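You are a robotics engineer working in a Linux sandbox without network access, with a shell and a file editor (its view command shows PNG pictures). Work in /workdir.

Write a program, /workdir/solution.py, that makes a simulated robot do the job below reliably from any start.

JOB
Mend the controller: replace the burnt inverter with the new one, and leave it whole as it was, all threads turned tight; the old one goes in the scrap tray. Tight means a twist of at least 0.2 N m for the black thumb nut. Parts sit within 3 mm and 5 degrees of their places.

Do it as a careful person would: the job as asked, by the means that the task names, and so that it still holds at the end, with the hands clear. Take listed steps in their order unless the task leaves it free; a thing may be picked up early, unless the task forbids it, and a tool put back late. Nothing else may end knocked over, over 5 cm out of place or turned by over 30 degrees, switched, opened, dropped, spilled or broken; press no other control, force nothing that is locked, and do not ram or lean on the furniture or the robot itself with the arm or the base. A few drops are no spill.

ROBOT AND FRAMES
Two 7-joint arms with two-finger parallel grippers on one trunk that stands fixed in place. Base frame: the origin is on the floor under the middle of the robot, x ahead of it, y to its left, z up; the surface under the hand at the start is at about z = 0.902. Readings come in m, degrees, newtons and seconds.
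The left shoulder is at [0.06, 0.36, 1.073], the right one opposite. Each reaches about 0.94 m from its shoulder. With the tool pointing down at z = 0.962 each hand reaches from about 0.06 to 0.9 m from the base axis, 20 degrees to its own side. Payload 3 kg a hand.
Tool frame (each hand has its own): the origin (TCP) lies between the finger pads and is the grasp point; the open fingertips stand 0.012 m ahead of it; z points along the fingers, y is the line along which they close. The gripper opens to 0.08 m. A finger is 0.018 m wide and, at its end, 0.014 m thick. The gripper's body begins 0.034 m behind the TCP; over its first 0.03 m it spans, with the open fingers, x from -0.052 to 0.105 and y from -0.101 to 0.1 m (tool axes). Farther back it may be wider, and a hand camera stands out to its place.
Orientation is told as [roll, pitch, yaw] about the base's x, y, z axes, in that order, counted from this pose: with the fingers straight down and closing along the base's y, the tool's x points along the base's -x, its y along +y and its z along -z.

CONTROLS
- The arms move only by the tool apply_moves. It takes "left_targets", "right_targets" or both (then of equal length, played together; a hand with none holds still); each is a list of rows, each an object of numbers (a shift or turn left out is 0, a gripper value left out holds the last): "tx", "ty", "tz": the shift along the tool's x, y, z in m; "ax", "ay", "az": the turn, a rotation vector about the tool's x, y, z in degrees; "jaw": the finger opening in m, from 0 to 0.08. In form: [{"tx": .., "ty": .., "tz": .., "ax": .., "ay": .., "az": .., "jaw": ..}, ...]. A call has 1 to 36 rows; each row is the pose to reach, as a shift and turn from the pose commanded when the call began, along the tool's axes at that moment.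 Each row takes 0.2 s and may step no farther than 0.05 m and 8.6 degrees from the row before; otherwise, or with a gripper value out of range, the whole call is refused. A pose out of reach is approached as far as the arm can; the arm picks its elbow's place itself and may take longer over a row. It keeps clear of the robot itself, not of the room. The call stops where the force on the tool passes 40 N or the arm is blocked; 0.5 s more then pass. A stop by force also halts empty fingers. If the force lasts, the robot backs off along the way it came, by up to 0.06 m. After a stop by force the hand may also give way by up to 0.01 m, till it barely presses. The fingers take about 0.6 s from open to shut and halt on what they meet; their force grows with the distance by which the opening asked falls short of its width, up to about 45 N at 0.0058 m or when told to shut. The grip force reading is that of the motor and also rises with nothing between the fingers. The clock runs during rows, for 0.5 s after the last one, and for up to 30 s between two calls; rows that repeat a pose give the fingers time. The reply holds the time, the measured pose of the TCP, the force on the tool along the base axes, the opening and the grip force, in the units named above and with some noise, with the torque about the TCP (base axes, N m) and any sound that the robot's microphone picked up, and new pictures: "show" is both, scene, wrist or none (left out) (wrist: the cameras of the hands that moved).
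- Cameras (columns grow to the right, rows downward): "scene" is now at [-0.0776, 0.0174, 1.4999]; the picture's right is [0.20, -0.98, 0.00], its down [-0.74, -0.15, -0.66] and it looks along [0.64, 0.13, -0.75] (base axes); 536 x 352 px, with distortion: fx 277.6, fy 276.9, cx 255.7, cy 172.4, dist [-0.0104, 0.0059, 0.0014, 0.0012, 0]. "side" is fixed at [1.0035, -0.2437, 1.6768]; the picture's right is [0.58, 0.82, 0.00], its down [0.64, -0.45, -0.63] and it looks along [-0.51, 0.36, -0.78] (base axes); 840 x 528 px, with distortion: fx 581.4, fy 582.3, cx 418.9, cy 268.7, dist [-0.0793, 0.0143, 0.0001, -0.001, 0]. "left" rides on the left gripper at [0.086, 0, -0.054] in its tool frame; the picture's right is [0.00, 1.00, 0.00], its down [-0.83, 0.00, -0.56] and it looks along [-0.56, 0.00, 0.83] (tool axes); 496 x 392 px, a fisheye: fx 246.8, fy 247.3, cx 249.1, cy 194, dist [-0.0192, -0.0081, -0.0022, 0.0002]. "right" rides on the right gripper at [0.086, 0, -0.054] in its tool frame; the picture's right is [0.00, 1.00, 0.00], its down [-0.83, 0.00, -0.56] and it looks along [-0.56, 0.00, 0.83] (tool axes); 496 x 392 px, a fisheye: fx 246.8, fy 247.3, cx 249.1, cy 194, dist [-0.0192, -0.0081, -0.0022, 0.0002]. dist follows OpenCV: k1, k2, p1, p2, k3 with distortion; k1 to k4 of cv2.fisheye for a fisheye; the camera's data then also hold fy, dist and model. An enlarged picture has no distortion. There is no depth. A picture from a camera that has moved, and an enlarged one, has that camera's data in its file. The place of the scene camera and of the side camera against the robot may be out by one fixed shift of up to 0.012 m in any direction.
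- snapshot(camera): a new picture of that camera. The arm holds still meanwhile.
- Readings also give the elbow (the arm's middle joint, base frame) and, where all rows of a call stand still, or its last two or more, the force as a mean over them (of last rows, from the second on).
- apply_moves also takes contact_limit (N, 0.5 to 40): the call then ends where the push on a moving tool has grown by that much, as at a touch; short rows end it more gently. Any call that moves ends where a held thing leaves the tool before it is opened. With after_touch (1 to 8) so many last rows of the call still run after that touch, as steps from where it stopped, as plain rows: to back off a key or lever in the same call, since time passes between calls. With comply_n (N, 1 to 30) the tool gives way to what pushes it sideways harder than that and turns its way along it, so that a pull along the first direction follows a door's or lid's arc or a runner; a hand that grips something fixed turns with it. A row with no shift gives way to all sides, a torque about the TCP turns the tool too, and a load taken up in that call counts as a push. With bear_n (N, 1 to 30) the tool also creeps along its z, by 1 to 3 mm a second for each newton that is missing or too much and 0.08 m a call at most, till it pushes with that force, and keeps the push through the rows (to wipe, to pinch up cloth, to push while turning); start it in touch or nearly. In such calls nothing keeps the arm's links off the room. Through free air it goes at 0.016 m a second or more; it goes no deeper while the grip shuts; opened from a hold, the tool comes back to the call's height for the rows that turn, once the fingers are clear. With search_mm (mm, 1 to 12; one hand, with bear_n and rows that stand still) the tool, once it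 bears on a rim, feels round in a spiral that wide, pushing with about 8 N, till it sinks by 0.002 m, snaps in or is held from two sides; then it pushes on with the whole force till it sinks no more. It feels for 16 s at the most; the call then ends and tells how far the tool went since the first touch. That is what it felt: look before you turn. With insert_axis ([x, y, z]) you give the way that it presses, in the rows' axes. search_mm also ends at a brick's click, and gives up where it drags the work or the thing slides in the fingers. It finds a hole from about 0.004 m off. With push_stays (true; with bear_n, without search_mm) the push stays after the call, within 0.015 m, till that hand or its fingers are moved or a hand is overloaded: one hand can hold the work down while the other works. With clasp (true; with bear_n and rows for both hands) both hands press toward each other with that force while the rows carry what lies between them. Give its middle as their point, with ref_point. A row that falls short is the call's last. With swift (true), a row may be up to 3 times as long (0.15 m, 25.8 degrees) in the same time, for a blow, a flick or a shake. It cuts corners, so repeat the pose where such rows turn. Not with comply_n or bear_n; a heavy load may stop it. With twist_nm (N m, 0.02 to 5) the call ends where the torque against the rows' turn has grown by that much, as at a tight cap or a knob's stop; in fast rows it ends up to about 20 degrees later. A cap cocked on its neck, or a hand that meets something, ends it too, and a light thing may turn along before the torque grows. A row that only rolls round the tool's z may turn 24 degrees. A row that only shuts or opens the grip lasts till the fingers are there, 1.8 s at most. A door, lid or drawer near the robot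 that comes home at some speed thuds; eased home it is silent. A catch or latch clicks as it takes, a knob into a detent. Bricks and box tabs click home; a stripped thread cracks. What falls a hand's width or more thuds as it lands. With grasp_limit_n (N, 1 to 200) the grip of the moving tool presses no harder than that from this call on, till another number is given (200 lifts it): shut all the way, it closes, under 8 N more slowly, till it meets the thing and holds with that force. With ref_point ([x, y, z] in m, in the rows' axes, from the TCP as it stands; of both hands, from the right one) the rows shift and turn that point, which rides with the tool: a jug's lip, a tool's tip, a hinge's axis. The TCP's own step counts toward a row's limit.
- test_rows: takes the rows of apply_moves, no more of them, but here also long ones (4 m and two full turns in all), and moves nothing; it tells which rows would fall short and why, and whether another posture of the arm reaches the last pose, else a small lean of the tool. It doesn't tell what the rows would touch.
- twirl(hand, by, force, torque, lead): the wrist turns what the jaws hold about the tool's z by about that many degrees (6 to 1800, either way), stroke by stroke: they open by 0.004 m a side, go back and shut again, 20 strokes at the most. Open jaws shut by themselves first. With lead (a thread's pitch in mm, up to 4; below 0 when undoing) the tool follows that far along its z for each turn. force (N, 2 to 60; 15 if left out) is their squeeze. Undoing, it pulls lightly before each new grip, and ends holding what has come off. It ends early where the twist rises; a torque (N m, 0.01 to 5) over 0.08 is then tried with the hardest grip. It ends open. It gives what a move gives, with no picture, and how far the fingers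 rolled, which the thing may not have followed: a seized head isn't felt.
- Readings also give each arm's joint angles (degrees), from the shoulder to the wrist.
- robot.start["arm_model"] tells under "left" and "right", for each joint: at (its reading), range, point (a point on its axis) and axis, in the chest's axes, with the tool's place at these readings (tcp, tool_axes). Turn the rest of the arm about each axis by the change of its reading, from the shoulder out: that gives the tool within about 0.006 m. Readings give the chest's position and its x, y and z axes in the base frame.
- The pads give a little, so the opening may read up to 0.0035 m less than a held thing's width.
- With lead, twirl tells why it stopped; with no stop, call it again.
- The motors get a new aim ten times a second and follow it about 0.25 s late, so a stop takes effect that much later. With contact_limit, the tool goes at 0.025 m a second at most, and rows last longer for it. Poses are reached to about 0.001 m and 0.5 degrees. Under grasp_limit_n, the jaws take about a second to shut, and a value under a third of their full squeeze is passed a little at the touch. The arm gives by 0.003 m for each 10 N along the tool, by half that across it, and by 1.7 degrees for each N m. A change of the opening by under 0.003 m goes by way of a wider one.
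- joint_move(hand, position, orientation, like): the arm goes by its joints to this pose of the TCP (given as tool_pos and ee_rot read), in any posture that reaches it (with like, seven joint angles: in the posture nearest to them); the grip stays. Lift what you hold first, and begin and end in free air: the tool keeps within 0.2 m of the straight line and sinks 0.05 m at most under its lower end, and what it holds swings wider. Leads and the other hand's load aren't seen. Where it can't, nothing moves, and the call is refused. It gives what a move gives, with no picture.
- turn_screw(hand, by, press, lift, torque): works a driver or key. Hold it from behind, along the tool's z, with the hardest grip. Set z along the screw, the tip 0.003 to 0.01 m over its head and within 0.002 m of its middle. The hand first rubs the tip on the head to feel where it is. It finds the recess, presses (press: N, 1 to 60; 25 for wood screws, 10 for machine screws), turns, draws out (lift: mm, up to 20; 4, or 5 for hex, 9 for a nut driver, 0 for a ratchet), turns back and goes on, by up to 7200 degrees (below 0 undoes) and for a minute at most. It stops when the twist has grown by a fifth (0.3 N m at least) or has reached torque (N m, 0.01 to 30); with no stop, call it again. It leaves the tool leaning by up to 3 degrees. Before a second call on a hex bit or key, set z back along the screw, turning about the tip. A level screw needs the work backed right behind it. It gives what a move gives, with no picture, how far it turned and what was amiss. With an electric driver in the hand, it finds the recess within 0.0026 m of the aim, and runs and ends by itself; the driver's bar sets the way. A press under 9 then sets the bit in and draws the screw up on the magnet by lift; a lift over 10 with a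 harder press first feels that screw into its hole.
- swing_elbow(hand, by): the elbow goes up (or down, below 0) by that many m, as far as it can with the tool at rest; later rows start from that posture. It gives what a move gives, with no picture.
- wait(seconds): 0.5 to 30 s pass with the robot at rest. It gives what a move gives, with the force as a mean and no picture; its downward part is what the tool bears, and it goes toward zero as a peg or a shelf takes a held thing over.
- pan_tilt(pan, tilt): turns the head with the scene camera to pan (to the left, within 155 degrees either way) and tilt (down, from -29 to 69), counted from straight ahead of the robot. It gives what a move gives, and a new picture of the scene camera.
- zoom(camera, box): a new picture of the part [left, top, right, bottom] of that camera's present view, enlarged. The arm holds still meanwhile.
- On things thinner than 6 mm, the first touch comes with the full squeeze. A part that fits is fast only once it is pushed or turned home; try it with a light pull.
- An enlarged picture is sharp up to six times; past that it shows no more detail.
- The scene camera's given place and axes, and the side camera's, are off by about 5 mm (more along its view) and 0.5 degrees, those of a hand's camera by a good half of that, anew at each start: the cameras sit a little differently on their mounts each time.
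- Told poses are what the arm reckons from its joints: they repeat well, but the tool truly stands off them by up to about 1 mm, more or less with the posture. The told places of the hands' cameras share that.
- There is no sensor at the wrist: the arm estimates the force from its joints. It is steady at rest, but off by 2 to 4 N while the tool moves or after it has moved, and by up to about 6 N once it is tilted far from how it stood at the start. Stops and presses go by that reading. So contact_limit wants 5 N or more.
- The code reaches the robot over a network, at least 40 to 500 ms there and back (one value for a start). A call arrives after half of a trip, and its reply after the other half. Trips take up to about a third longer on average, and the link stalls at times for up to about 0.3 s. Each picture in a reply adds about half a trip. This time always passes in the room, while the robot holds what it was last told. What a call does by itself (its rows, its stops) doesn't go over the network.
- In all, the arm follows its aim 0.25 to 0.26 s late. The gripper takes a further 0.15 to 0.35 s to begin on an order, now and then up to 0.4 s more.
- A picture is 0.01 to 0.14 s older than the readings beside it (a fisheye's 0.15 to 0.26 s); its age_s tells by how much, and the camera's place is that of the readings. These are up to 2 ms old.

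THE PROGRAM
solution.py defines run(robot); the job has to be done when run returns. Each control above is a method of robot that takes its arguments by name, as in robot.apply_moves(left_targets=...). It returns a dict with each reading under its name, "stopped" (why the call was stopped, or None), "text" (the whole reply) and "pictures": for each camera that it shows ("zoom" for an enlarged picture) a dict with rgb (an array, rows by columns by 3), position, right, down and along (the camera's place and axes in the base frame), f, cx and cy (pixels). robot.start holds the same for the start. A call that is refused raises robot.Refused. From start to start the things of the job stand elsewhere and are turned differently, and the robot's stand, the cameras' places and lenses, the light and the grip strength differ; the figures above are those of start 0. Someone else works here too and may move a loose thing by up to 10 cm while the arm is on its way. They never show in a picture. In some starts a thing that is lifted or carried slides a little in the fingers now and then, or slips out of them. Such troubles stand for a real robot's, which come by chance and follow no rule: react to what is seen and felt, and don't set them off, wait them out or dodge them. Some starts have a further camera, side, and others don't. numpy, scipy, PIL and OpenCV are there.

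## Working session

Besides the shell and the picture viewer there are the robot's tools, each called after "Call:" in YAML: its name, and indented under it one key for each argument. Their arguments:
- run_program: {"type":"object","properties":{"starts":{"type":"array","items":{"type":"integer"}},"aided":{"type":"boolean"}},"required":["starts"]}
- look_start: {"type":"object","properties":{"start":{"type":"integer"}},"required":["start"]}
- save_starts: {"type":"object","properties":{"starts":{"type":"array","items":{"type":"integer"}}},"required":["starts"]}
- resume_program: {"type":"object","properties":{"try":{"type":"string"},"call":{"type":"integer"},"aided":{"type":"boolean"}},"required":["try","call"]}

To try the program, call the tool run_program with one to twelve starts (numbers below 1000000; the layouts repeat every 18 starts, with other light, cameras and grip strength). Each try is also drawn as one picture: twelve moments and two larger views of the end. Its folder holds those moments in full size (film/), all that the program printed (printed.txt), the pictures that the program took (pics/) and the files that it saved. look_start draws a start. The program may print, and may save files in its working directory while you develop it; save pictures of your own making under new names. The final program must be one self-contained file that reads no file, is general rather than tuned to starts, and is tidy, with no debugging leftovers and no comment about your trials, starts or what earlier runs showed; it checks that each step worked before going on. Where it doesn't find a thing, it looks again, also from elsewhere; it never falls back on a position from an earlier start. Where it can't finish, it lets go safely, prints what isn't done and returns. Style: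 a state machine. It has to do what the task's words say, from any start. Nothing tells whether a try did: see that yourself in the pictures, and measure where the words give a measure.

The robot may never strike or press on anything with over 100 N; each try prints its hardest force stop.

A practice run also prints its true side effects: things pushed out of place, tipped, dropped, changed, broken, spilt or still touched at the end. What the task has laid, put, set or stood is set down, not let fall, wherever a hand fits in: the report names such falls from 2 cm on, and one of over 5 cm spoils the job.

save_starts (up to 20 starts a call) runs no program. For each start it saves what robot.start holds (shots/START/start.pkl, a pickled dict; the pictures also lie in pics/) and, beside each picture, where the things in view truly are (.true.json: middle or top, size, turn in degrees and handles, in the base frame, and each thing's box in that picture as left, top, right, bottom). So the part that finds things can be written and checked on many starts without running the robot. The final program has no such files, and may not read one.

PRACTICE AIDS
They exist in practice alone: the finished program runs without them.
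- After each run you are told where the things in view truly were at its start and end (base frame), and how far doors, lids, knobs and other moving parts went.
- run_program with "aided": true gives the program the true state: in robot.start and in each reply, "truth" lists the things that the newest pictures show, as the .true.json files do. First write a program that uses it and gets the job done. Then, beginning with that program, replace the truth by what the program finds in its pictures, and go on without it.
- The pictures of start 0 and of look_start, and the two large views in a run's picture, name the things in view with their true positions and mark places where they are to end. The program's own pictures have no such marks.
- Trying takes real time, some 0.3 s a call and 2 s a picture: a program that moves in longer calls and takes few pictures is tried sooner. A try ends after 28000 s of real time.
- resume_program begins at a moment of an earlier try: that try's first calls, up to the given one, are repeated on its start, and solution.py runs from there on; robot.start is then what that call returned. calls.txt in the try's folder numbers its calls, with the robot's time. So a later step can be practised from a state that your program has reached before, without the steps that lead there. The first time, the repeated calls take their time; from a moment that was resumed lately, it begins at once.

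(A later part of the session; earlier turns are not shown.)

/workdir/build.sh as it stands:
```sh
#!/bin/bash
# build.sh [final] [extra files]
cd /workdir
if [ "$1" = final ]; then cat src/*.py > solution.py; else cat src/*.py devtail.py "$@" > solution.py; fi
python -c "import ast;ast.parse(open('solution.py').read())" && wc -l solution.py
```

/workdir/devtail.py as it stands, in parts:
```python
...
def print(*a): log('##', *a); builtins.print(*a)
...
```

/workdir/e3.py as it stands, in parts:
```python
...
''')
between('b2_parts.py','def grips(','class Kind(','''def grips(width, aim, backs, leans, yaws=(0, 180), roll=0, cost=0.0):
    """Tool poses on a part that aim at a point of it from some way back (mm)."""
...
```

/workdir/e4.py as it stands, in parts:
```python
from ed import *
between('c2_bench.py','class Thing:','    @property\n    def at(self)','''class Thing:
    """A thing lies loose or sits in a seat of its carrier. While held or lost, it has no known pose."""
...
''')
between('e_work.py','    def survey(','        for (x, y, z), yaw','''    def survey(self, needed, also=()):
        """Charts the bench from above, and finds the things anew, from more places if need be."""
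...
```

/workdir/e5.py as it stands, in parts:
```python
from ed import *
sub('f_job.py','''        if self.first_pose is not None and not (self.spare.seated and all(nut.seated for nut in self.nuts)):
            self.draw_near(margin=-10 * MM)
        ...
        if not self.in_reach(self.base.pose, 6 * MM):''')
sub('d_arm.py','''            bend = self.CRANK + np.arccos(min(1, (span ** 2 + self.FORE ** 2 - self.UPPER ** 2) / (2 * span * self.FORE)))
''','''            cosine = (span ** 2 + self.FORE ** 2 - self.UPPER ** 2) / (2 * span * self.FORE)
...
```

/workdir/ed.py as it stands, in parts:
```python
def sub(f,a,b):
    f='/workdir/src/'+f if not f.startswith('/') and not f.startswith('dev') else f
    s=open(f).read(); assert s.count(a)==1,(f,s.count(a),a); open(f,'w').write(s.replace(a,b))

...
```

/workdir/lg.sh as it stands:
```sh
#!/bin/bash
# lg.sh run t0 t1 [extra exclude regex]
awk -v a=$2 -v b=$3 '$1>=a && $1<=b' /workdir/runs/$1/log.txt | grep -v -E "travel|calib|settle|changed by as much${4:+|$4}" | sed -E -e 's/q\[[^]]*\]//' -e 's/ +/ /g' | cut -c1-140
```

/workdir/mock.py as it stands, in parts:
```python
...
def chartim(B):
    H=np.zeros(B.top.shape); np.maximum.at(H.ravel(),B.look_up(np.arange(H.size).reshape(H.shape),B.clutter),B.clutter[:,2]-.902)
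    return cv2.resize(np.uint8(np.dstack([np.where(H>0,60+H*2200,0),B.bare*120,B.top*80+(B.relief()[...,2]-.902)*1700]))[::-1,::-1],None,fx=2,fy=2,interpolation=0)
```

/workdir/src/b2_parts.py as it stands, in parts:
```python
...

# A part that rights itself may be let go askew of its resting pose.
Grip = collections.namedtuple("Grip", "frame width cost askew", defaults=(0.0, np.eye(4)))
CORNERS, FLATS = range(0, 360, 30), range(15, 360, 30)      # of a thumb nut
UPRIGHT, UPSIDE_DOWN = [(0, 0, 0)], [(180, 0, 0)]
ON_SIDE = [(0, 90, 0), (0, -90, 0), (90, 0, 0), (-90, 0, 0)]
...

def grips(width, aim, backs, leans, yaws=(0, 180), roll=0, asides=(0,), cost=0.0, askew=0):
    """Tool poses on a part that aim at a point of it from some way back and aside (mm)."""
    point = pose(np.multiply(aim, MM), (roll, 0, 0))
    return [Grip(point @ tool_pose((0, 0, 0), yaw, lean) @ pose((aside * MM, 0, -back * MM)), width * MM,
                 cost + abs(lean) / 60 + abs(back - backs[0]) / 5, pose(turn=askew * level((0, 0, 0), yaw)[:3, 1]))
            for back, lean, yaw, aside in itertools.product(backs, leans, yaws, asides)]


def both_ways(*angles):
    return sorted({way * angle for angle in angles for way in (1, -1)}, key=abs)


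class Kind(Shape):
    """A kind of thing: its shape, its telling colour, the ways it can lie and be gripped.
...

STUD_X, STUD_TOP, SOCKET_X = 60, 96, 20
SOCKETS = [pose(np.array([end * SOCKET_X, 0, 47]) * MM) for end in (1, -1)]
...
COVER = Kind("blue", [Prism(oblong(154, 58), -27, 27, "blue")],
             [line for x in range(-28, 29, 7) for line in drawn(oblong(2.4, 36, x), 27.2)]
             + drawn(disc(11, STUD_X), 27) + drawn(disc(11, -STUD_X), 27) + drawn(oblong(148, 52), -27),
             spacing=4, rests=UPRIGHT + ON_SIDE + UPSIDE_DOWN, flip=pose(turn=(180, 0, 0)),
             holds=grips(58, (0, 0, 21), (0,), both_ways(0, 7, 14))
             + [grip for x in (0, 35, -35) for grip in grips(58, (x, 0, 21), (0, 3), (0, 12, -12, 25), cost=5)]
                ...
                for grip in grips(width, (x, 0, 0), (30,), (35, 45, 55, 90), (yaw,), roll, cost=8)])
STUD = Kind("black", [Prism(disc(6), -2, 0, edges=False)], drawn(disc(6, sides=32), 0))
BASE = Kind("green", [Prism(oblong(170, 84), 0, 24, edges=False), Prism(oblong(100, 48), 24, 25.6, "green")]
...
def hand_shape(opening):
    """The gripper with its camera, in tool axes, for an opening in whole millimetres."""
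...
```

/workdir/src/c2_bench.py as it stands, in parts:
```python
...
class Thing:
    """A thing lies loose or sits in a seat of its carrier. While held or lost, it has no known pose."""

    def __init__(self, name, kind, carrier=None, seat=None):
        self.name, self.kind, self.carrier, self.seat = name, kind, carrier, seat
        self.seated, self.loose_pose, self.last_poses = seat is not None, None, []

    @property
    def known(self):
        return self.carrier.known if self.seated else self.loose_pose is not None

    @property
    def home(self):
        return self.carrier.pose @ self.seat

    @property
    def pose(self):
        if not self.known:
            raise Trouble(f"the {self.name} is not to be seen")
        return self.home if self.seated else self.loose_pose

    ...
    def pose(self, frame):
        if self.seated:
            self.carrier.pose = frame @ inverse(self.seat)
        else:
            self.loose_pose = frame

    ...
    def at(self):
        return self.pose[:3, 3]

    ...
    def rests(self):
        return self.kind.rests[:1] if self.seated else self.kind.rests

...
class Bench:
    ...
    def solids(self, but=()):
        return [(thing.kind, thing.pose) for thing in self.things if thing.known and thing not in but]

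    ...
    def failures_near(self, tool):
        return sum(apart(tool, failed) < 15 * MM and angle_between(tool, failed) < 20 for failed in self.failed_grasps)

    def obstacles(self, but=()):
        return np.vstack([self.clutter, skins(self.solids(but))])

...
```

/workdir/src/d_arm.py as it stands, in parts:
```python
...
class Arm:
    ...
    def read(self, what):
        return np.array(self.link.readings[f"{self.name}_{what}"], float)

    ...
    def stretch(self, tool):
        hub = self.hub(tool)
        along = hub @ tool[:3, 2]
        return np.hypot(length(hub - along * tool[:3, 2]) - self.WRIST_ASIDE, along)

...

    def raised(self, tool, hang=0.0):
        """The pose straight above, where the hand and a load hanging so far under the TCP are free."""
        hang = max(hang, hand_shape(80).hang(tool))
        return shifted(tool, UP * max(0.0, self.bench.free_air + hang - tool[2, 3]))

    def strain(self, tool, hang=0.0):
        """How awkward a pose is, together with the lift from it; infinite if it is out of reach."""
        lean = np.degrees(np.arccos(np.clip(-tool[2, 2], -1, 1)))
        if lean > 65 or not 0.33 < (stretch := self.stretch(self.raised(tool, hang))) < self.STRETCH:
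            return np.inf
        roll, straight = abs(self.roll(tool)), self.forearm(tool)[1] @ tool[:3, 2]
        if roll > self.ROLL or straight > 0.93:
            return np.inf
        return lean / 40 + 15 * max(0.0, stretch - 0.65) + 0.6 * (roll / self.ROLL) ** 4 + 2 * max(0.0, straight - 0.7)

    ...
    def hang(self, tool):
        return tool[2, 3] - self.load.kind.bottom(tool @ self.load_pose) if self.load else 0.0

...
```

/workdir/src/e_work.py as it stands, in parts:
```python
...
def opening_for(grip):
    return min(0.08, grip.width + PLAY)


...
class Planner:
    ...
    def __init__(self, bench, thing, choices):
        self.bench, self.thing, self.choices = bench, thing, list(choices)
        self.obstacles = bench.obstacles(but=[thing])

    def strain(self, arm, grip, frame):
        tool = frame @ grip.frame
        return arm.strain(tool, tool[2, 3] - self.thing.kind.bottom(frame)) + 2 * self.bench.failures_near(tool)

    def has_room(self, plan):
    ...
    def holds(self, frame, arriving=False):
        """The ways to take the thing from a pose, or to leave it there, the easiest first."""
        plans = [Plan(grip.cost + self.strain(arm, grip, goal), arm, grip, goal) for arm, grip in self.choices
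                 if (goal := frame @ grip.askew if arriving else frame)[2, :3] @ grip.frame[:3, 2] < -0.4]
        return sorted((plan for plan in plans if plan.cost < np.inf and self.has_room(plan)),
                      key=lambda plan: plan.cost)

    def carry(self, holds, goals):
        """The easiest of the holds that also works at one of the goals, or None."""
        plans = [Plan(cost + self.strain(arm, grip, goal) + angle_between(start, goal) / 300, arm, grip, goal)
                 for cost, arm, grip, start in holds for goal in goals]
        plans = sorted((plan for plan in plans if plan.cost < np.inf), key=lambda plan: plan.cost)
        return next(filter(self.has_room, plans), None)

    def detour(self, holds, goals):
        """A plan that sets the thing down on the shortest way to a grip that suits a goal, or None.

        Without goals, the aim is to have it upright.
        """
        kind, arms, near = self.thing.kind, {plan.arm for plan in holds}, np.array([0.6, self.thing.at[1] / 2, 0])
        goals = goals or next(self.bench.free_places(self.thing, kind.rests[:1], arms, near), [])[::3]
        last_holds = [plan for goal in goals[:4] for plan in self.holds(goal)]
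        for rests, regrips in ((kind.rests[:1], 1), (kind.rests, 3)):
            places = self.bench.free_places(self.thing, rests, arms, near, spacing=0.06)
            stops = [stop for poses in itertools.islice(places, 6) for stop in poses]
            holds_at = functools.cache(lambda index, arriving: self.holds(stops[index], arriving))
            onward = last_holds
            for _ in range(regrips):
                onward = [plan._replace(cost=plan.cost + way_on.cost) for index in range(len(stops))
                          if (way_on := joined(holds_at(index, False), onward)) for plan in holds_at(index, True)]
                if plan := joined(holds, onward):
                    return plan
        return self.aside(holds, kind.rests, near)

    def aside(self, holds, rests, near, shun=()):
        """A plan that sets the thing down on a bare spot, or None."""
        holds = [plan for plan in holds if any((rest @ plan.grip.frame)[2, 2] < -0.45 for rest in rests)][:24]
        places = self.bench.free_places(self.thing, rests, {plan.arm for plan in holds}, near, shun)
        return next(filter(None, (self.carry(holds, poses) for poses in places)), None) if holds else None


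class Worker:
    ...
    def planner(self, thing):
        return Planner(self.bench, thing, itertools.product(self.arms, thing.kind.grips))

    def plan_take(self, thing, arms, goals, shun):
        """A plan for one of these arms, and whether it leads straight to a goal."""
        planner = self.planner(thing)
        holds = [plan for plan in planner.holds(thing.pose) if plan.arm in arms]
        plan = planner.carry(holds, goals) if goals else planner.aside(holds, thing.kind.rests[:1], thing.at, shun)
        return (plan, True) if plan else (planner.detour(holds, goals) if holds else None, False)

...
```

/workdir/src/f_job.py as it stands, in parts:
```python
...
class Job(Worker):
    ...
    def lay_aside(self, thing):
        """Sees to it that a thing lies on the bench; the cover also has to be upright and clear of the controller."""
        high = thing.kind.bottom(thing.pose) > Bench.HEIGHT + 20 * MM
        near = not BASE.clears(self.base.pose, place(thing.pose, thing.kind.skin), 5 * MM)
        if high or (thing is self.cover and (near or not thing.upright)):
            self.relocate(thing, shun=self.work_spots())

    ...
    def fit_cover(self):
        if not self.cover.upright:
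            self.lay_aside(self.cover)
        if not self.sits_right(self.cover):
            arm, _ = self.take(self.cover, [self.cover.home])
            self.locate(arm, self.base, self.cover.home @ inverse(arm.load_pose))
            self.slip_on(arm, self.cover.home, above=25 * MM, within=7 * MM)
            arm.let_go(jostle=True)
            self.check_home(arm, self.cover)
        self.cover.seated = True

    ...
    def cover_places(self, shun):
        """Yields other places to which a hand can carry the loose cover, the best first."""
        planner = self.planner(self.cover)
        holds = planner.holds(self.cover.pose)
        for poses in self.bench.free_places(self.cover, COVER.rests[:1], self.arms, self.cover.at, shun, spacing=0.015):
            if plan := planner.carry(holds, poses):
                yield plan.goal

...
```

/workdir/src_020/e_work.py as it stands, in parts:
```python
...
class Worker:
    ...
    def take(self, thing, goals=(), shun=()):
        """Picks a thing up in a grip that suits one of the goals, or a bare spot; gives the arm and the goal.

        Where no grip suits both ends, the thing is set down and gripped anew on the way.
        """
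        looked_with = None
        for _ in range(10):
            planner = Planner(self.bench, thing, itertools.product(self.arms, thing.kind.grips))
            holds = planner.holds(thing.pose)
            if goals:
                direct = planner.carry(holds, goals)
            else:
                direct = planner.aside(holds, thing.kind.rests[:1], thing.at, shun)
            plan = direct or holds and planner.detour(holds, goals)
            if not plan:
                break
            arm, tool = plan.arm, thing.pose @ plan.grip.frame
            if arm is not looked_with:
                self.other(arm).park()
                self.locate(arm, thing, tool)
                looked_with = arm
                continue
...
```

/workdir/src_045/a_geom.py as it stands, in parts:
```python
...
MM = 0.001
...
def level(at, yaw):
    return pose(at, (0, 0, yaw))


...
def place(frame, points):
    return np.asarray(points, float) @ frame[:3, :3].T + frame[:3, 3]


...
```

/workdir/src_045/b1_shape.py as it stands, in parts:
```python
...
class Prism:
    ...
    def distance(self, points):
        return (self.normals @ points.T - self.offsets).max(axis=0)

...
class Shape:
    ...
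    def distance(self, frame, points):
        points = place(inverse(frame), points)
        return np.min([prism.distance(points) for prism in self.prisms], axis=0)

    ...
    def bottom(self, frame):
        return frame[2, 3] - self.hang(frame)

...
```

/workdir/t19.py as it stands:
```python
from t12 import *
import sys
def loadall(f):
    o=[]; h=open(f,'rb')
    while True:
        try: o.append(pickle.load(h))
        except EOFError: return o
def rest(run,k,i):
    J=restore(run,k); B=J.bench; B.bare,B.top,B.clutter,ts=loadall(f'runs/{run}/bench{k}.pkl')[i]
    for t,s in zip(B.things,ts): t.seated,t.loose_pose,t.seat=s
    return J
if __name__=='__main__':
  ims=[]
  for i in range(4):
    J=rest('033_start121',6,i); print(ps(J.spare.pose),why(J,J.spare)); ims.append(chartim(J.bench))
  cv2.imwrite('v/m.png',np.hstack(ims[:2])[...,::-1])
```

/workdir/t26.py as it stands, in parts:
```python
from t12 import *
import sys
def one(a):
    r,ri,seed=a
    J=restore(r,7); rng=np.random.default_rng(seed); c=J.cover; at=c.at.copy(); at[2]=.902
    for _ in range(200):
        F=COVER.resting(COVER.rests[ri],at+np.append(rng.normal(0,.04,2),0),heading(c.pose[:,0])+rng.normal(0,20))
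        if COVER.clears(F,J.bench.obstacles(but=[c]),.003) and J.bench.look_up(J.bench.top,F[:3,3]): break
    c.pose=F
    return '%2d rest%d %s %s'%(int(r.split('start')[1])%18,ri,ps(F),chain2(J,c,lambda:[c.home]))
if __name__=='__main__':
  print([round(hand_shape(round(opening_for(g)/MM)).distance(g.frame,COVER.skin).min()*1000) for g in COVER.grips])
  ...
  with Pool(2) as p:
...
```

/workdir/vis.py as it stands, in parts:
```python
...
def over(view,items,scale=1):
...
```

View /workdir/runs/048_start274/film.png

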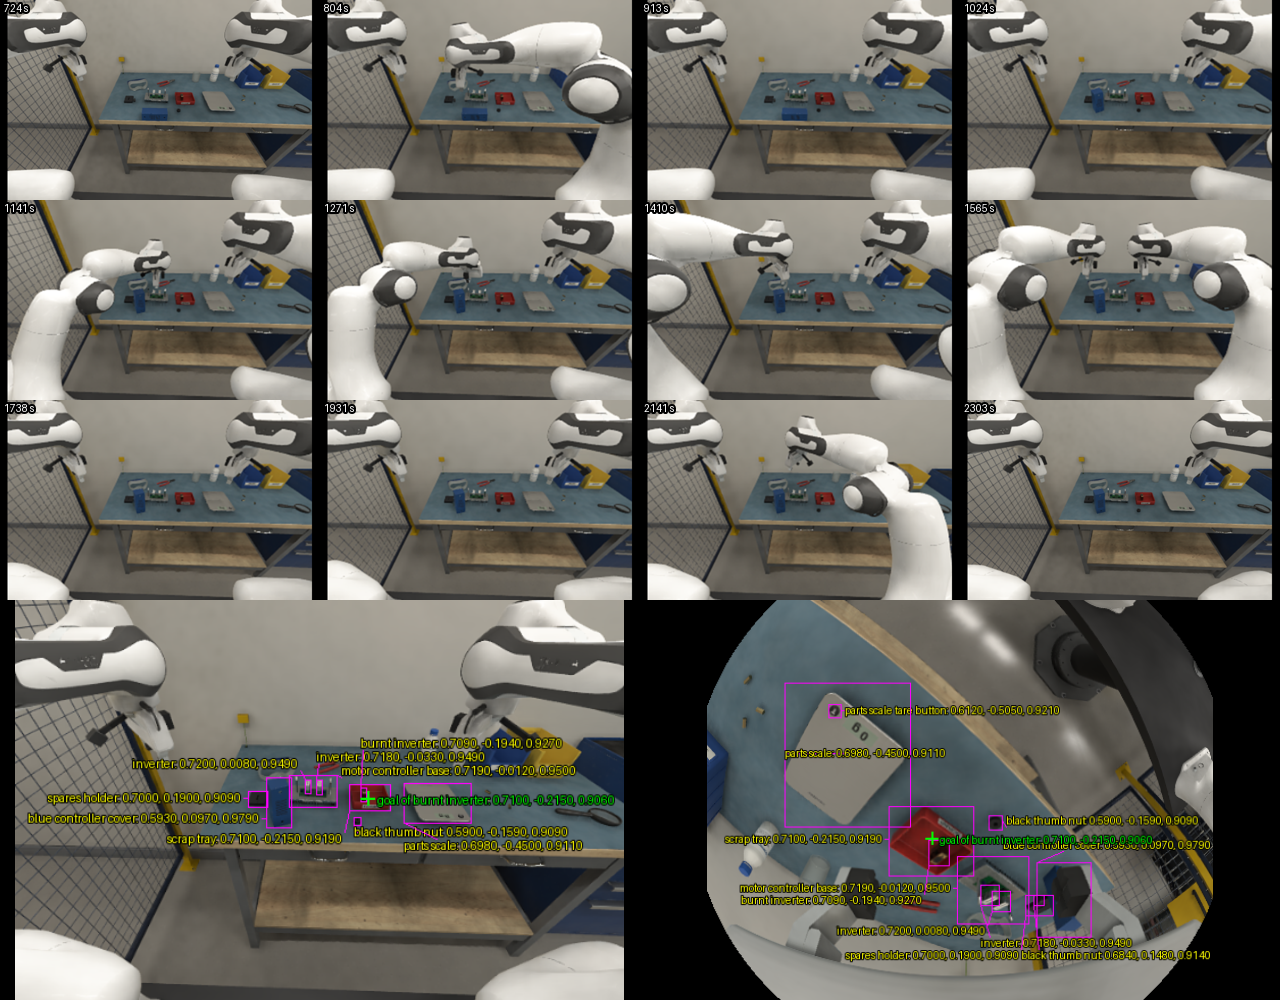

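```bash
cd /workdir && ./build.sh res274.py
```

```text
1917 solution.py
```

Call:
resume_program:
  try: "045_start274"
  call: 306
  aided: true

```text
start 274: the program ran to its end; ended at 2024 s after 603 calls; force stops 0; side effects: none; picture: runs/049_start274/film.png
truly, at the start (base frame, m): motor controller base middle [0.719, -0.012, 0.95], turned -94.0 degrees; inverter middle [0.593, 0.173, 0.923], turned -21.0 degrees; blue controller cover middle [0.719, -0.012, 0.953], turned -94.0 degrees; black thumb nut middle [0.723, 0.048, 0.987], turned -94.0 degrees; black thumb nut middle [0.715, -0.071, 0.987], turned -94.0 degrees; scrap top [0.71, -0.215, 0.906], turned -90.0 degrees; scrap tray middle [0.71, -0.215, 0.919], turned -90.0 degrees; spares holder middle [0.7, 0.19, 0.909], turned -90.0 degrees; parts scale tare button middle [0.612, -0.505, 0.921], slid to -0.0 (shut 0.0, open 0.002); parts scale middle [0.698, -0.45, 0.911], turned -90.0 degrees; safety goggles middle [0.898, 0.15, 0.939], turned -70.0 degrees
truly, at the end (base frame, m): motor controller base middle [0.718, -0.012, 0.95], turned -95.0 degrees; inverter middle [0.72, 0.008, 0.949], turned -95.0 degrees; inverter middle [0.717, -0.032, 0.949], turned -95.0 degrees; blue controller cover middle [0.718, -0.012, 0.953], turned -96.0 degrees; black thumb nut middle [0.713, -0.071, 0.987], turned 111.0 degrees; black thumb nut middle [0.724, 0.048, 0.987], turned 38.0 degrees; burnt inverter middle [0.709, -0.194, 0.927], turned -90.0 degrees; scrap top [0.71, -0.215, 0.906], turned -90.0 degrees; parts scale tare button middle [0.612, -0.505, 0.921], slid to -0.0 (shut 0.0, open 0.002); parts scale middle [0.698, -0.45, 0.911], turned -90.0 degrees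; scrap tray middle [0.71, -0.215, 0.919], turned -90.0 degrees; spares holder middle [0.7, 0.19, 0.909], turned -90.0 degrees
truly, parts that move: parts scale tare button slides from 0 (shut) to 2 (open) mm: -0 at the start, -0 to -0 on the way, -0 at the end; left rework bench drawer slides from 0 (shut) to 415 (open) mm: 0 at the start, 0 to 0 on the way, 0 at the end
put the cover on: the controller is not where it was
put the cover on: the controller is not where it was
put the cover on: the cover slipped out of the fingers
The controller is mended.
```

```bash
cd /workdir && ./lg.sh 049_start274 940 2030 "stroke|elbow|n(9|31|1) |lower|touch|let_go|load|TRAY|HOLDER|n6 |n11|press" | cut -c1-112 | head -90
```

```text
 944.2 fit#133 COVER n7 v2 (528.3 -1.9 929.5 y90.1 t90.0) like 0.74 err [ 0.28 -0.88 -1.5 ] yaw -90.0 tilt 90
 960.2 seize r (527.9 55.6 953.8 y90.0 t35.1) w53.8 F[ 0.7 -0.2 0.7]
 994.1 fit#138 COVER n7 v1 (592.2 -229.8 978.5 y0.5 t90.0) like 0.76 err [ 2.22 0.16 -0.51] yaw -180.0 tilt 90
1010.4 seize l (567.7 -230.2 1036.1 y0.6 t55.2) w57.8 F[ 3.1 -0.1 0.1]
1018.3 fit#142 COVER n4 v1 (33.4 0.0 51.8 y-0.7 t144.9) like 0.85 
1036.5 fit#143 COVER n7 v2 (590.5 199.8 928.1 y-89.9 t0.3) like 0.75 err [ 0.54 -0.16 -0.87] yaw 90.0 tilt 0
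1044.2 fit#147 COVER n7 v2 (590.3 199.5 927.5 y-89.8 t0.3) like 0.78 err [ 0.27 -0.46 -1.5 ] yaw 90.0 tilt 0
1059.0 seize l (590.7 164.1 948.1 y-90.0 t12.2) w57.8 F[-0.3 -0.1 2.8]
1072.1 fit#151 BASE n7 v2 (719.3 -12.3 900.5 y86.5 t0.0) like 0.00 err [ 0.3 -0.34 -1.5 ] yaw -93.0 tilt 0
1072.1 ## put the cover on: the controller is not where it was
1072.1 STATE clear the hands and look again cpu 106
1098.1 fit#154 COVER n7 v2 (619.8 39.7 927.6 y-90.3 t0.3) like 0.82 err [-0.19 -0.31 -1.42] yaw 90.0 tilt 0
1132.6 fit#158 COVER n7 v2 (620.3 39.1 929.1 y-90.2 t0.3) like 0.75 err [ 0.33 -0.86 0.13] yaw 90.0 tilt 0
1143.6 fit#160 BASE n7 v2 (719.3 -12.7 900.3 y86.5 t0.0) like 0.58 err [ 0.29 -0.7 -1.68] yaw -93.0 tilt 0
1149.7 fit#162 NUT n7 v2 (590.2 -159.9 908.6 y30.1 t0.0) like 0.78 err [ 0.25 -0.93 -0.42] yaw 90.0 tilt 0
1159.6 fit#164 NUT n7 v2 (685.6 146.5 912.5 y78.6 t89.5) like 0.49 err [ 1.64 -1.5 -1.51] yaw -177.0 tilt 90
1185.3 STATE put the cover on cpu 118
1192.4 fit#168 COVER n7 v2 (619.9 39.6 927.3 y-90.3 t0.3) like 0.82 err [-0.12 -0.39 -1.69] yaw 90.0 tilt 0
1209.3 seize l (619.3 4.9 949.0 y-90.2 t11.8) w57.8 F[-0.8 -1.3 1.8]
1222.2 fit#172 BASE n7 v2 (719.3 -12.7 900.5 y86.5 t0.0) like 0.00 err [ 0.29 -0.7 -1.5 ] yaw -93.0 tilt 0
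1222.2 ## put the cover on: the controller is not where it was
1222.2 STATE clear the hands and look again cpu 122
1243.8 fit#175 COVER n7 v2 (600.1 220.2 926.8 y59.8 t0.3) like 0.78 err [ 1.11 1.17 -2.17] yaw -120.0 tilt 0
1278.0 fit#179 COVER n7 v2 (600.3 218.0 928.5 y59.9 t0.3) like 0.75 err [ 1.3 -1.05 -0.5 ] yaw -120.0 tilt 0
1288.5 fit#181 BASE n7 v2 (719.2 -12.6 899.9 y86.6 t0.0) like 0.57 err [ 0.21 -0.62 -2.08] yaw -93.0 tilt 0
1295.1 fit#183 NUT n7 v2 (590.3 -159.7 908.5 y30.5 t0.0) like 0.74 err [ 0.25 -0.72 -0.52] yaw 90.0 tilt 0
1305.0 fit#185 NUT n7 v2 (685.0 146.6 913.3 y78.2 t89.5) like 0.49 err [ 1.04 -1.42 -0.71] yaw -177.0 tilt 90
1330.0 STATE put the cover on cpu 135
1336.0 fit#189 COVER n7 v2 (598.9 218.8 928.4 y59.9 t0.3) like 0.75 err [-0.07 -0.24 -0.58] yaw -120.0 tilt 0
1353.3 seize l (599.0 219.6 949.7 y-119.8 t0.1) w57.8 F[ 1.9 -0.1 -0.4]
1355.5 stop: stopped in row 7 (left hand): the held thing left the tool; the commanded pose is now the 
1355.5 ## put the cover on: the cover slipped out of the fingers
1355.5 STATE clear the hands and look again cpu 139
1388.5 fit#193 COVER n7 v2 (599.8 218.2 928.0 y60.1 t0.3) like 0.77 err [ 0.78 -0.8 -1.01] yaw -120.0 tilt 0
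1398.9 fit#195 BASE n7 v2 (719.4 -12.3 899.6 y86.5 t0.0) like 0.58 err [ 0.38 -0.32 -2.37] yaw -93.0 tilt 0
1405.4 fit#197 NUT n7 v2 (590.3 -159.8 908.8 y30.7 t0.0) like 0.75 err [ 0.31 -0.82 -0.19] yaw 90.0 tilt 0
1415.2 fit#199 NUT n7 v2 (685.1 146.6 913.2 y78.5 t89.5) like 0.50 err [ 1.13 -1.43 -0.77] yaw -177.0 tilt 90
1438.7 STATE put the cover on cpu 146
1444.5 fit#203 COVER n7 v2 (598.5 218.7 928.6 y60.1 t0.3) like 0.74 err [-0.52 -0.25 -0.41] yaw -120.0 tilt 0
1461.5 seize l (598.8 218.5 949.6 y-119.5 t0.6) w57.8 F[ 0. 1.1 -0.3]
1469.9 fit#207 BASE n7 v2 (718.6 -13.5 899.9 y86.7 t0.0) like 0.78 err [-0.42 -1.48 -2.09] yaw -93.0 tilt 0
1502.2 fit#211 COVER n7 v2 (718.0 -13.5 951.9 y86.6 t0.0) like 0.71 err [-0.01 -0.47 -1.11] yaw -93.0 tilt 0
1502.2 fit#213 BASE n7 v2 (718.6 -13.1 901.3 y86.7 t0.0) like 0.72 err [-0.39 -1.15 -0.71] yaw -93.0 tilt 0
1502.2 STATE do the nuts up tight cpu 153
1510.1 fit#215 NUT n7 v2 (590.2 -160.1 909.2 y30.4 t0.0) like 0.77 err [ 0.22 -1.12 0.24] yaw 90.0 tilt 0
1527.6 seize l (589.9 -160.3 917.1 y-89.3 t0.1) w25.0 F[-0.2 2.3 1.2]
1535.5 fit#219 COVER n7 v2 (717.9 -13.7 952.0 y86.5 t0.0) like 0.66 err [-0.13 -0.69 -1.02] yaw -93.0 tilt 0
1568.2 fit#222 COVER n7 v2 (718.8 -11.7 951.9 y86.7 t0.0) like 0.62 err [ 0.8 1.3 -1.07] yaw -93.0 tilt 0
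1568.2 fit#223 NUT n7 v2 (722.7 48.3 994.1 y26.5 t0.2) like 0.71 err [0.72 0.31 0.14] yaw 86.0 tilt 0
1679.1 tighten True 28 T-0.00 25.0/13/0.19/71/-94 24.4/14/0.19/71/-94 23.7/15/-0.06/71/-94 23.4/14/0.26/68/-94 2
1687.6 fit#227 COVER n7 v2 (718.3 -12.4 952.6 y85.7 t0.0) like 0.64 err [ 0.29 -0.42 -0.4 ] yaw -94.0 tilt 0
1687.6 fit#228 NUT n7 v2 (723.1 47.9 986.3 y98.0 t0.0) like 0.67 err [ 0.07 -1.06 -0.73] yaw 39.0 tilt 0
1721.7 fit#230 NUT n7 v2 (684.6 146.6 913.6 y78.4 t89.5) like 0.46 err [ 0.64 -1.38 -0.41] yaw -177.0 tilt 90
1761.6 seize l (685.2 137.5 923.8 y-86.0 t0.0) w23.1 F[0.3 1. 0.8]
1767.3 fit#237 NUT n60 v1 (10.7 0.1 9.6 y165.8 t90.6) like 0.37 
1792.8 fit#238 NUT n7 v2 (550.1 108.9 914.5 y119.9 t90.0) like 0.43 err [ 0.06 -0.15 0.51] yaw -135.0 tilt 90
1810.8 seize r (558.7 100.1 920.5 y134.8 t25.1) w23.1 F[ 0.9 -1. 0.9]
1819.8 fit#244 COVER n7 v1 (718.8 -12.5 952.1 y85.5 t0.0) like 0.41 err [ 0.84 -0.49 -0.85] yaw -94.0 tilt 0
1821.7 fit#245 NUT n4 v1 (-8.6 0.4 11.3 y-17.3 t114.9) like 0.54 
1825.7 fit#246 NUT n4 v1 (-8.6 0.4 11.4 y-15.8 t115.0) like 0.56 
1844.0 fit#247 COVER n7 v2 (718.2 -12.8 952.1 y85.2 t0.0) like 0.77 err [-0.77 -0.83 -0.89] yaw -95.0 tilt 0
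1844.0 fit#248 NUT n7 v2 (713.6 -72.3 993.6 y119.7 t0.8) like 0.67 err [-0.44 -0.33 -0.39] yaw 149.0 tilt 0
1965.4 tighten False 44 T-0.03 23.4/15/-0.06/-168/-95 23.4/15/-0.04/-175/-95
2005.8 tighten True 22 T-0.05 24.8/16/-0.06/147/-95 24.8/15/0.07/140/-95 24.7/15/0.14/136/-95 24.1/12/0.14/134/-
2014.2 fit#253 COVER n7 v2 (718.3 -12.3 952.3 y84.4 t0.0) like 0.64 err [ 0.27 -0.33 -0.74] yaw -96.0 tilt 0
2014.2 fit#254 NUT n7 v2 (712.8 -71.7 986.7 y81.4 t0.0) like 0.70 err [-0.17 -0.73 -0.27] yaw 111.0 tilt 0
2014.2 STATE leave the controller in its place cpu 256
2023.6 ## The controller is mended.
2023.6 END cpu 256
```

```bash
cd /workdir && export OMP_NUM_THREADS=1; cat > t31.py <<'E'
from t19 import *
J=rest('049_start274',7,1); t=J.cover; B=J.bench; print(ps(t.pose),ps(t.home)); P=J.planner(t)
for F in (t.pose,level((.5903,.1995,.9275),-89.8),t.home):
  print([(p.arm.name[0],[g is p.grip for g in COVER.grips].index(True),round(float(p.cost),1)) for p in P.holds(F)[:8]])
for arm,g in P.choices:
    if g.cost>1 or P.strain(arm,g,t.pose)==np.inf or arm.side<0: continue
    tool=t.pose@g.frame; h=hand_shape(round(opening_for(g)/MM))
    print(arm.name[0],tool[:3,2],tool[:3,0],[(o.name[:5],round(d*1000,1)) for o in B.things if o.known and o is not t and (d:=float(h.distance(tool,place(o.pose,o.kind.skin)).min()))<.003],'cl%.0f'%(1000*h.distance(tool,B.clutter).min()))
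cv2.imwrite('v/m.png',np.hstack([chartim(rest('049_start274',7,i).bench) for i in (0,1)])[...,::-1])
E
python t31.py
```

```text
(620.3 39.1 929.1 y-90.2 t0.3) (719.3 -12.7 951.5 y86.5 t0.0)
[('r', 27, 5.0), ('l', 26, 5.0), ('l', 42, 5.0), ('r', 43, 5.0), ('l', 28, 5.5), ('r', 31, 5.5), ('l', 46, 5.5), ('r', 35, 5.6)]
[('l', 0, 0.0), ('l', 2, 0.3), ('l', 4, 0.4), ('l', 6, 0.6), ('l', 8, 0.7), ('l', 3, 0.9), ('r', 5, 0.9), ('r', 9, 0.9)]
[('r', 0, 0.5), ('r', 4, 0.6), ('r', 8, 0.7), ('l', 1, 0.7), ('l', 5, 0.8), ('l', 9, 0.9), ('r', 2, 1.0), ('r', 42, 5.3)]
l [-0. -0. -1.] [ 0.  1. -0.] [('contr', -3.6)] cl89
l [-0.    0.12 -0.99] [0.   0.99 0.12] [('contr', -3.6)] cl89
l [-0.   -0.13 -0.99] [ 0.    0.99 -0.13] [('contr', -3.6)] cl89
l [-0.    0.24 -0.97] [0.   0.97 0.24] [('contr', -2.3)] cl89
l [-0.   -0.25 -0.97] [-0.   -0.97  0.25] [('contr', -3.6)] cl89
l [-0.   -0.25 -0.97] [ 0.    0.97 -0.25] [('contr', -3.6)] cl89
```

View /workdir/v/m.png

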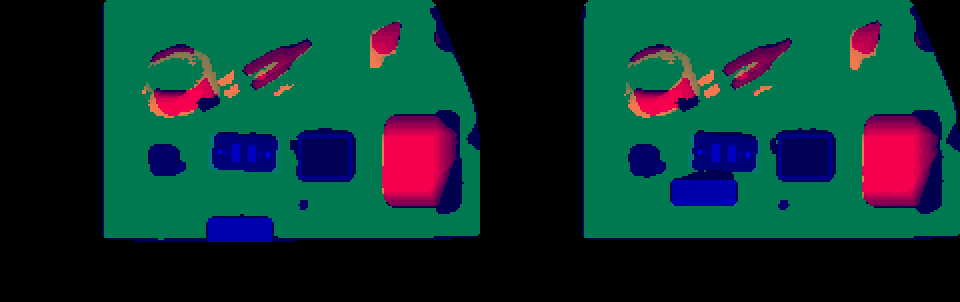

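```bash
cd /workdir && export OMP_NUM_THREADS=1 && python - <<'E'
from ed import *
sub('b2_parts.py','''# A part that rights itself may be let go askew of its resting pose.
Grip = collections.namedtuple("Grip", "frame width cost askew", defaults=(0.0, np.eye(4)))
''','''# A part that rights itself may be let go askew of its resting pose.
# In a blind grip the part hides its seat from the camera, so it can only be set down on the bench.
Grip = collections.namedtuple("Grip", "frame width cost askew blind", defaults=(0.0, np.eye(4), False))
''')
sub('b2_parts.py','cost=0.0, askew=0):','cost=0.0, askew=0, blind=False):')
sub('b2_parts.py','''                 cost + abs(lean) / 60 + abs(back - backs[0]) / 5, pose(turn=askew * level((0, 0, 0), yaw)[:3, 1]))
''','''                 cost + abs(lean) / 60 + abs(back - backs[0]) / 5,
                 pose(turn=askew * level((0, 0, 0), yaw)[:3, 1]), blind)
''')
s=open('src/b2_parts.py').read()
a=s.index('             holds=grips(58, (0, 0, 21), (0,), both_ways(0, 7, 14))'); b=s.index('STUD = Kind(')
s=s[:a]+'             holds=[*cover_grips(1), *cover_grips(-1)])\n'+s[b:]
s=s.replace('''STUD_X, STUD_TOP, SOCKET_X =''','''def cover_grips(end):
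    """Yields the grips that have the camera toward one end of the cover; those at its other end turn it over."""
    yaws = (90 + 90 * end,)
    yield from grips(58, (0, 0, 21), (0,), both_ways(0, 7, 14), yaws)
    for x, lean in itertools.product((0, 35, -35), (0, 12, -12, 25)):
        yield from grips(58, (end * x, 0, 21), (0, 3), (lean,), yaws, cost=5, blind=lean - x > 15)
    for width, roll in ((58, 0), (54, 90), (58, 180), (54, 270)):
        yield from grips(width, (-end * 40, 0, 0), (30,), (35, 45, 55, 90), yaws, roll, cost=8, blind=True)


STUD_X, STUD_TOP, SOCKET_X =''')
open('src/b2_parts.py','w').write(s)
sub('e_work.py','for plan in self.holds(goal)]','for plan in self.holds(goal) if not plan.grip.blind]')
sub('e_work.py','''        plan = planner.carry(holds, goals) if goals else planner.aside(holds, thing.kind.rests[:1], thing.at, shun)
''','''        if goals:
            plan = planner.carry([plan for plan in holds if not plan.grip.blind], goals)
        else:
            plan = planner.aside(holds, thing.kind.rests[:1], thing.at, shun)
''')
sub('f_job.py','''        if not self.cover.upright:
            self.lay_aside(self.cover)
''','')
sub('f_job.py','''        holds = planner.holds(self.cover.pose)
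        for poses in''','''        holds = [plan for plan in planner.holds(self.cover.pose) if not plan.grip.blind]
        for poses in''')
E
awk 'length>120' src/*.py; timeout 500 python t26.py | tail -36 | cut -c1-140; cat t20.py
```

```text
 0 rest4 (866.0 -255.6 931.0 y60.0 t90.0) r w54 35>55 t90 | r w58 0>0 t90 | l w58 45>45 t0 | r w58 14>14 t0  4s
 0 rest1 (853.4 -157.1 979.0 y66.7 t90.0) r w58 45>45 t90 | l w58 45>45 t0 | r w58 14>14 t0  2s
 1 rest3 (702.4 283.2 931.0 y-146.7 t90.0) l w54 35>55 t90 | r w58 55>35 t0 | r w58 0>0 t0  2s
 1 rest5 (722.9 330.7 929.0 y-152.9 t0.0) l w58 45>45 t90 | r w58 35>55 t0 | l w58 0>0 t0  2s
 2 rest4 (584.3 -219.8 931.0 y117.0 t90.0) r w54 55>35 t90 | l w58 65>25 t0 | l w58 0>0 t0  2s
 2 rest1 (567.1 -278.5 979.0 y85.7 t90.0) l w58 65>25 t0 | l w58 0>0 t0  1s
 3 rest3 (832.6 -103.1 931.0 y128.6 t90.0) - | shift[13.  8.] | r w54 45>45 t90 | l w58 65>25 t0 | l w58 0>0 t0  4s
 3 rest5 (772.3 -74.5 929.0 y169.2 t0.0) shift[ 0. 25.] | r w58 35>55 t90 | l w58 65>25 t0 | l w58 0>0 t0  3s
 4 rest4 (520.5 -53.7 931.0 y62.7 t90.0) l w54 35>55 t90 | l w58 65>25 t0 | r w58 0>0 t0  5s
 4 rest1 (558.0 -53.2 979.0 y85.0 t90.0) l w58 65>25 t0 | r w58 0>0 t0  1s
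 5 rest3 (561.1 -243.0 931.0 y153.1 t90.0) r w54 35>55 t90 | r w58 0>0 t90 | l w58 65>25 t0 | r w58 0>0 t0  8s
 5 rest5 (586.5 -218.5 929.0 y164.7 t0.0) l w58 35>55 t90 | r w58 65>25 t0 | r w58 0>0 t0  3s
 6 rest4 (546.3 261.9 931.0 y74.3 t90.0) l w54 35>55 t90 | l w58 65>25 t0 | l w58 0>0 t0  4s
 6 rest1 (590.4 302.9 979.0 y84.5 t90.0) l w58 65>25 t0 | l w58 0>0 t0  1s
 7 rest3 (575.8 -9.6 931.0 y74.3 t90.0) l w54 35>55 t90 | r w58 65>25 t0 | r w58 14>14 t0  4s
 7 rest5 (619.7 61.3 929.0 y104.8 t0.0) r w58 35>55 t90 | l w58 65>25 t0 | r w58 14>14 t0  4s
 8 rest4 (659.3 -260.2 931.0 y160.1 t90.0) r w54 55>35 t90 | r w58 65>25 t0 | r w58 0>0 t0  2s
 8 rest1 (587.2 -249.6 979.0 y117.0 t90.0) r w54 0>0 t90 | r w58 35>55 t0 | l w58 0>0 t0  2s
 9 rest3 (640.0 -318.7 931.0 y104.6 t90.0) l w54 55>35 t90 | l w58 65>25 t0 | r w58 0>0 t0  4s
 9 rest5 (641.6 -340.0 929.0 y110.2 t0.0) r w58 35>55 t90 | l w58 65>25 t0 | r w58 0>0 t0  4s
10 rest4 (601.2 360.3 931.0 y110.5 t90.0) l w54 55>35 t90 | l w58 65>25 t0 | l w58 0>0 t0  3s
10 rest1 (601.2 394.2 979.0 y114.5 t90.0) l w58 55>35 t0 | l w58 0>0 t0  1s
11 rest3 (591.9 -209.7 931.0 y110.4 t90.0) r w54 45>45 t90 | r w58 55>35 t0 | r w58 0>0 t0  3s
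11 rest5 (566.8 -204.9 929.0 y110.8 t0.0) r w58 35>55 t90 | l w58 55>35 t0 | r w58 0>0 t0  3s
12 rest4 (632.4 -245.0 931.0 y121.6 t90.0) r w54 35>55 t90 | r w58 65>25 t0 | l w58 0>0 t0  4s
12 rest1 (600.8 -201.6 979.0 y164.2 t90.0) r w58 45>45 t0 | l w58 0>0 t0  1s
13 rest3 (666.4 -185.5 931.0 y110.9 t90.0) r w54 45>45 t90 | r w54 0>0 t90 | r w54 0>0 t90 | r w54 0>0 t90 | r w54 0>0 t90 | r w54 0>0 t90 |
13 rest5 (675.9 -187.9 929.0 y122.3 t0.0) r w58 45>45 t90 | l w58 55>35 t0 | l w58 0>0 t0  2s
14 rest4 (612.6 85.4 931.0 y103.3 t90.0) r w54 55>35 t90 | r w58 65>25 t0 | l w58 7>7 t0  4s
14 rest1 (572.7 93.1 979.0 y97.7 t90.0) l w58 55>35 t0 | l w58 0>0 t0  1s
15 rest3 (546.3 -80.2 931.0 y107.9 t90.0) r w54 35>55 t90 | r w58 65>25 t0 | l w58 0>0 t0  4s
15 rest5 (576.2 -112.6 929.0 y117.4 t0.0) r w58 35>55 t90 | l w58 65>25 t0 | l w58 0>0 t0  4s
16 rest4 (576.0 -81.9 931.0 y118.0 t90.0) r w54 35>35 t90 | r w54 45>45 t90 | r w58 65>25 t0 | l w58 0>0 t0  7s
16 rest1 (540.0 -205.8 979.0 y90.4 t90.0) l w58 65>25 t0 | l w58 0>0 t0  1s
17 rest3 (576.1 -161.5 931.0 y117.9 t90.0) r w54 35>55 t90 | r w58 65>25 t0 | r w58 0>0 t0  3s
17 rest5 (534.6 -257.9 929.0 y64.0 t0.0) l w58 35>55 t90 | r w58 65>25 t0 | r w58 0>0 t0  3s
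from t19 import *
cv2.setNumThreads(1)
def opened(r):
    J=restore(r,2); p,d=J.plan_take(J.cover,J.arms,(),J.work_spots())
    sh=J.work_spots()+list(place(p.goal, [(x, 0, 0) for x in both_ways(0, 0.055)]))
    for n in J.nuts:
        a=J.handiest(n.at); q=Planner(J.bench,n,[]).aside([Plan(0,a,NUT.grips[0],n.pose)],NUT.rests[:1],n.at+.15*(a.shoulder-n.at),sh); n.seated=False; n.pose=q.goal
    p2,d=J.plan_take(J.cover,J.arms,(),J.work_spots()); J.cover.seated=False; J.cover.pose=p2.goal
    K=restore(r,5); s=min(SOCKETS,key=lambda s:apart(J.base.pose@s,K.base.pose@K.burnt.seat))
    J.burnt.seat=J.spare.seat=s; J.sound.seat=SOCKETS[s is SOCKETS[0]]; J.burnt.seated=J.sound.seated=True
    return J
def one(r):
    J=opened(r); o=[]
    pl=J.plan_pull(J.bench,J.burnt); o.append('PULLFAIL' if not pl else 'pull %s %.0f help %.0f'%(pl[0].name[0],np.degrees(np.arcsin(pl[1].frame[2,0])),np.degrees(np.arcsin(pl[2][2,0]))))
    J.burnt.seated=False
    o.append(chain2(J,J.spare,lambda:[J.spare.home])); J.spare.seated=True
    o.append(chain2(J,J.cover,lambda:[J.cover.home])); J.cover.seated=True
    for t in J.nuts: o.append(chain2(J,t,lambda:[t.home@level((0,0,0),y) for y in CORNERS])); t.seated=True
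    return '%2d %s'%(int(r.split('start')[1])%18,' // '.join(o))
if __name__=='__main__':
  with Pool(2) as p:
    for l in p.imap(one,[RUNS[k] for k in sorted(RUNS)]): print(l.replace(' t0','').replace('  0s',''),flush=True)
```

```bash
cd /workdir && export OMP_NUM_THREADS=1 && python - <<'E'
from ed import *
sub('c2_bench.py','''    @property
    def free_air(self):
        """Hands and loads travel above this: clear of the studs, and of a cover that stands on its end."""
        tops = [thing.at[2] + COVER.hang(thing.pose) for thing in self.things if thing.kind is COVER and thing.known]
''','''    def free_air(self, solids=()):
        """Hands and loads travel above this: clear of the studs, and of a cover that stands on its end."""
        tops = [frame[2, 3] + kind.hang(frame) for kind, frame in solids or self.solids() if kind is COVER]
''')
sub('d_arm.py','def raised(self, tool, hang=0.0):','def raised(self, tool, hang=0.0, solids=()):')
sub('d_arm.py','self.bench.free_air +','self.bench.free_air(solids) +')
sub('d_arm.py','def strain(self, tool, hang=0.0):','def strain(self, tool, hang=0.0, solids=()):')
sub('d_arm.py','self.stretch(self.raised(tool, hang))','self.stretch(self.raised(tool, hang, solids))')
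sub('e_work.py','''        self.obstacles = bench.obstacles(but=[thing])
''','''        self.others, self.obstacles = bench.solids(but=[thing]), bench.obstacles(but=[thing])
''')
sub('e_work.py','''        tool = frame @ grip.frame
        return arm.strain(tool, tool[2, 3] - self.thing.kind.bottom(frame)) + 2 * self.bench.failures_near(tool)
''','''        kind, tool = self.thing.kind, frame @ grip.frame
        strain = arm.strain(tool, tool[2, 3] - kind.bottom(frame), [*self.others, (kind, frame)])
        return strain + 2 * self.bench.failures_near(tool)
''')
E
awk 'length>120' src/*.py; timeout 250 python t26.py | tail -36 | awk -F'|' '{print NF}' | sort | uniq -c; timeout 320 python t20.py | cut -c1-220
```

```text
      7 2
     23 3
      4 4
      1 5
      1 9
 0 pull r -10 help -50 // l w38 20>20 // r w58 0>0 // l w25 0>0 // r w25 0>0
 1 pull r -10 help -40 // shift[  0. -10.] | r w16 44>45 | r w38 0>0  14s // l w58 0>0 // l w25 0>0 // r w25 0>0
 2 pull r -10 help -50 // - | - | - | l w38 20>20 | l w38 0>0  36s // r w58 0>0 // l w25 0>0 // r w25 0>0
 3 pull r -10 help -50 // l w38 10>10 // r w58 0>0 // l w25 0>0 // l w25 0>0
 4 pull r -10 help -50 // l w38 1>0 // r w58 0>0 // l w25 0>0 // r w25 0>0
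 5 pull r -10 help -50 // l w38 0>0 // r w58 0>0 // l w25 0>0 // r w25 0>0
 6 pull r -10 help -50 // l w38 20>20 // l w58 0>0 // l w25 0>0 // r w25 0>0
 7 pull r -10 help -50 // l w38 30>30 // r w58 14>14 // l w25 0>0 // r w25 0>0
 8 pull r -10 help -50 // l w38 0>0 // r w58 0>0 // r w25 0>0 // r w25 0>0
 9 pull r -10 help -50 // r w38 10>10 // r w58 0>0 // r w25 0>0 // r w25 0>0
10 pull r -10 help -50 // l w38 20>20 // l w58 0>0 // l w25 0>0 // r w25 0>0
11 pull r -10 help -40 // l w38 0>0 // r w58 0>0 // l w25 0>0 // r w25 0>0
12 pull r -10 help -50 // shift[ 10. -17.] | l w16 45>45 | l w38 0>0  15s // r w58 0>0 // l w25 0>0 // r w25 0>0
13 pull r -10 help -50 // l w38 0>0 // r w58 0>0 // l w25 0>0 // r w25 0>0
14 pull l -30 help -50 // l w38 3>0 // l w58 0>0 // l w25 0>0 // l w25 0>0
15 pull r -10 help -50 // l w38 20>20 | l w38 0>0  13s // r w58 0>0 // l w25 0>0 // l w25 0>0
16 pull r -10 help -50 // l w16 30>30 | l w38 0>0  12s // l w58 0>0 // l w25 0>0 // l w25 0>0
17 pull r -10 help -50 // l w38 20>20 t90 | l w38 30>60 | l w38 0>0  49s // r w58 0>0 // l w25 0>0 // r w25 0>0
```

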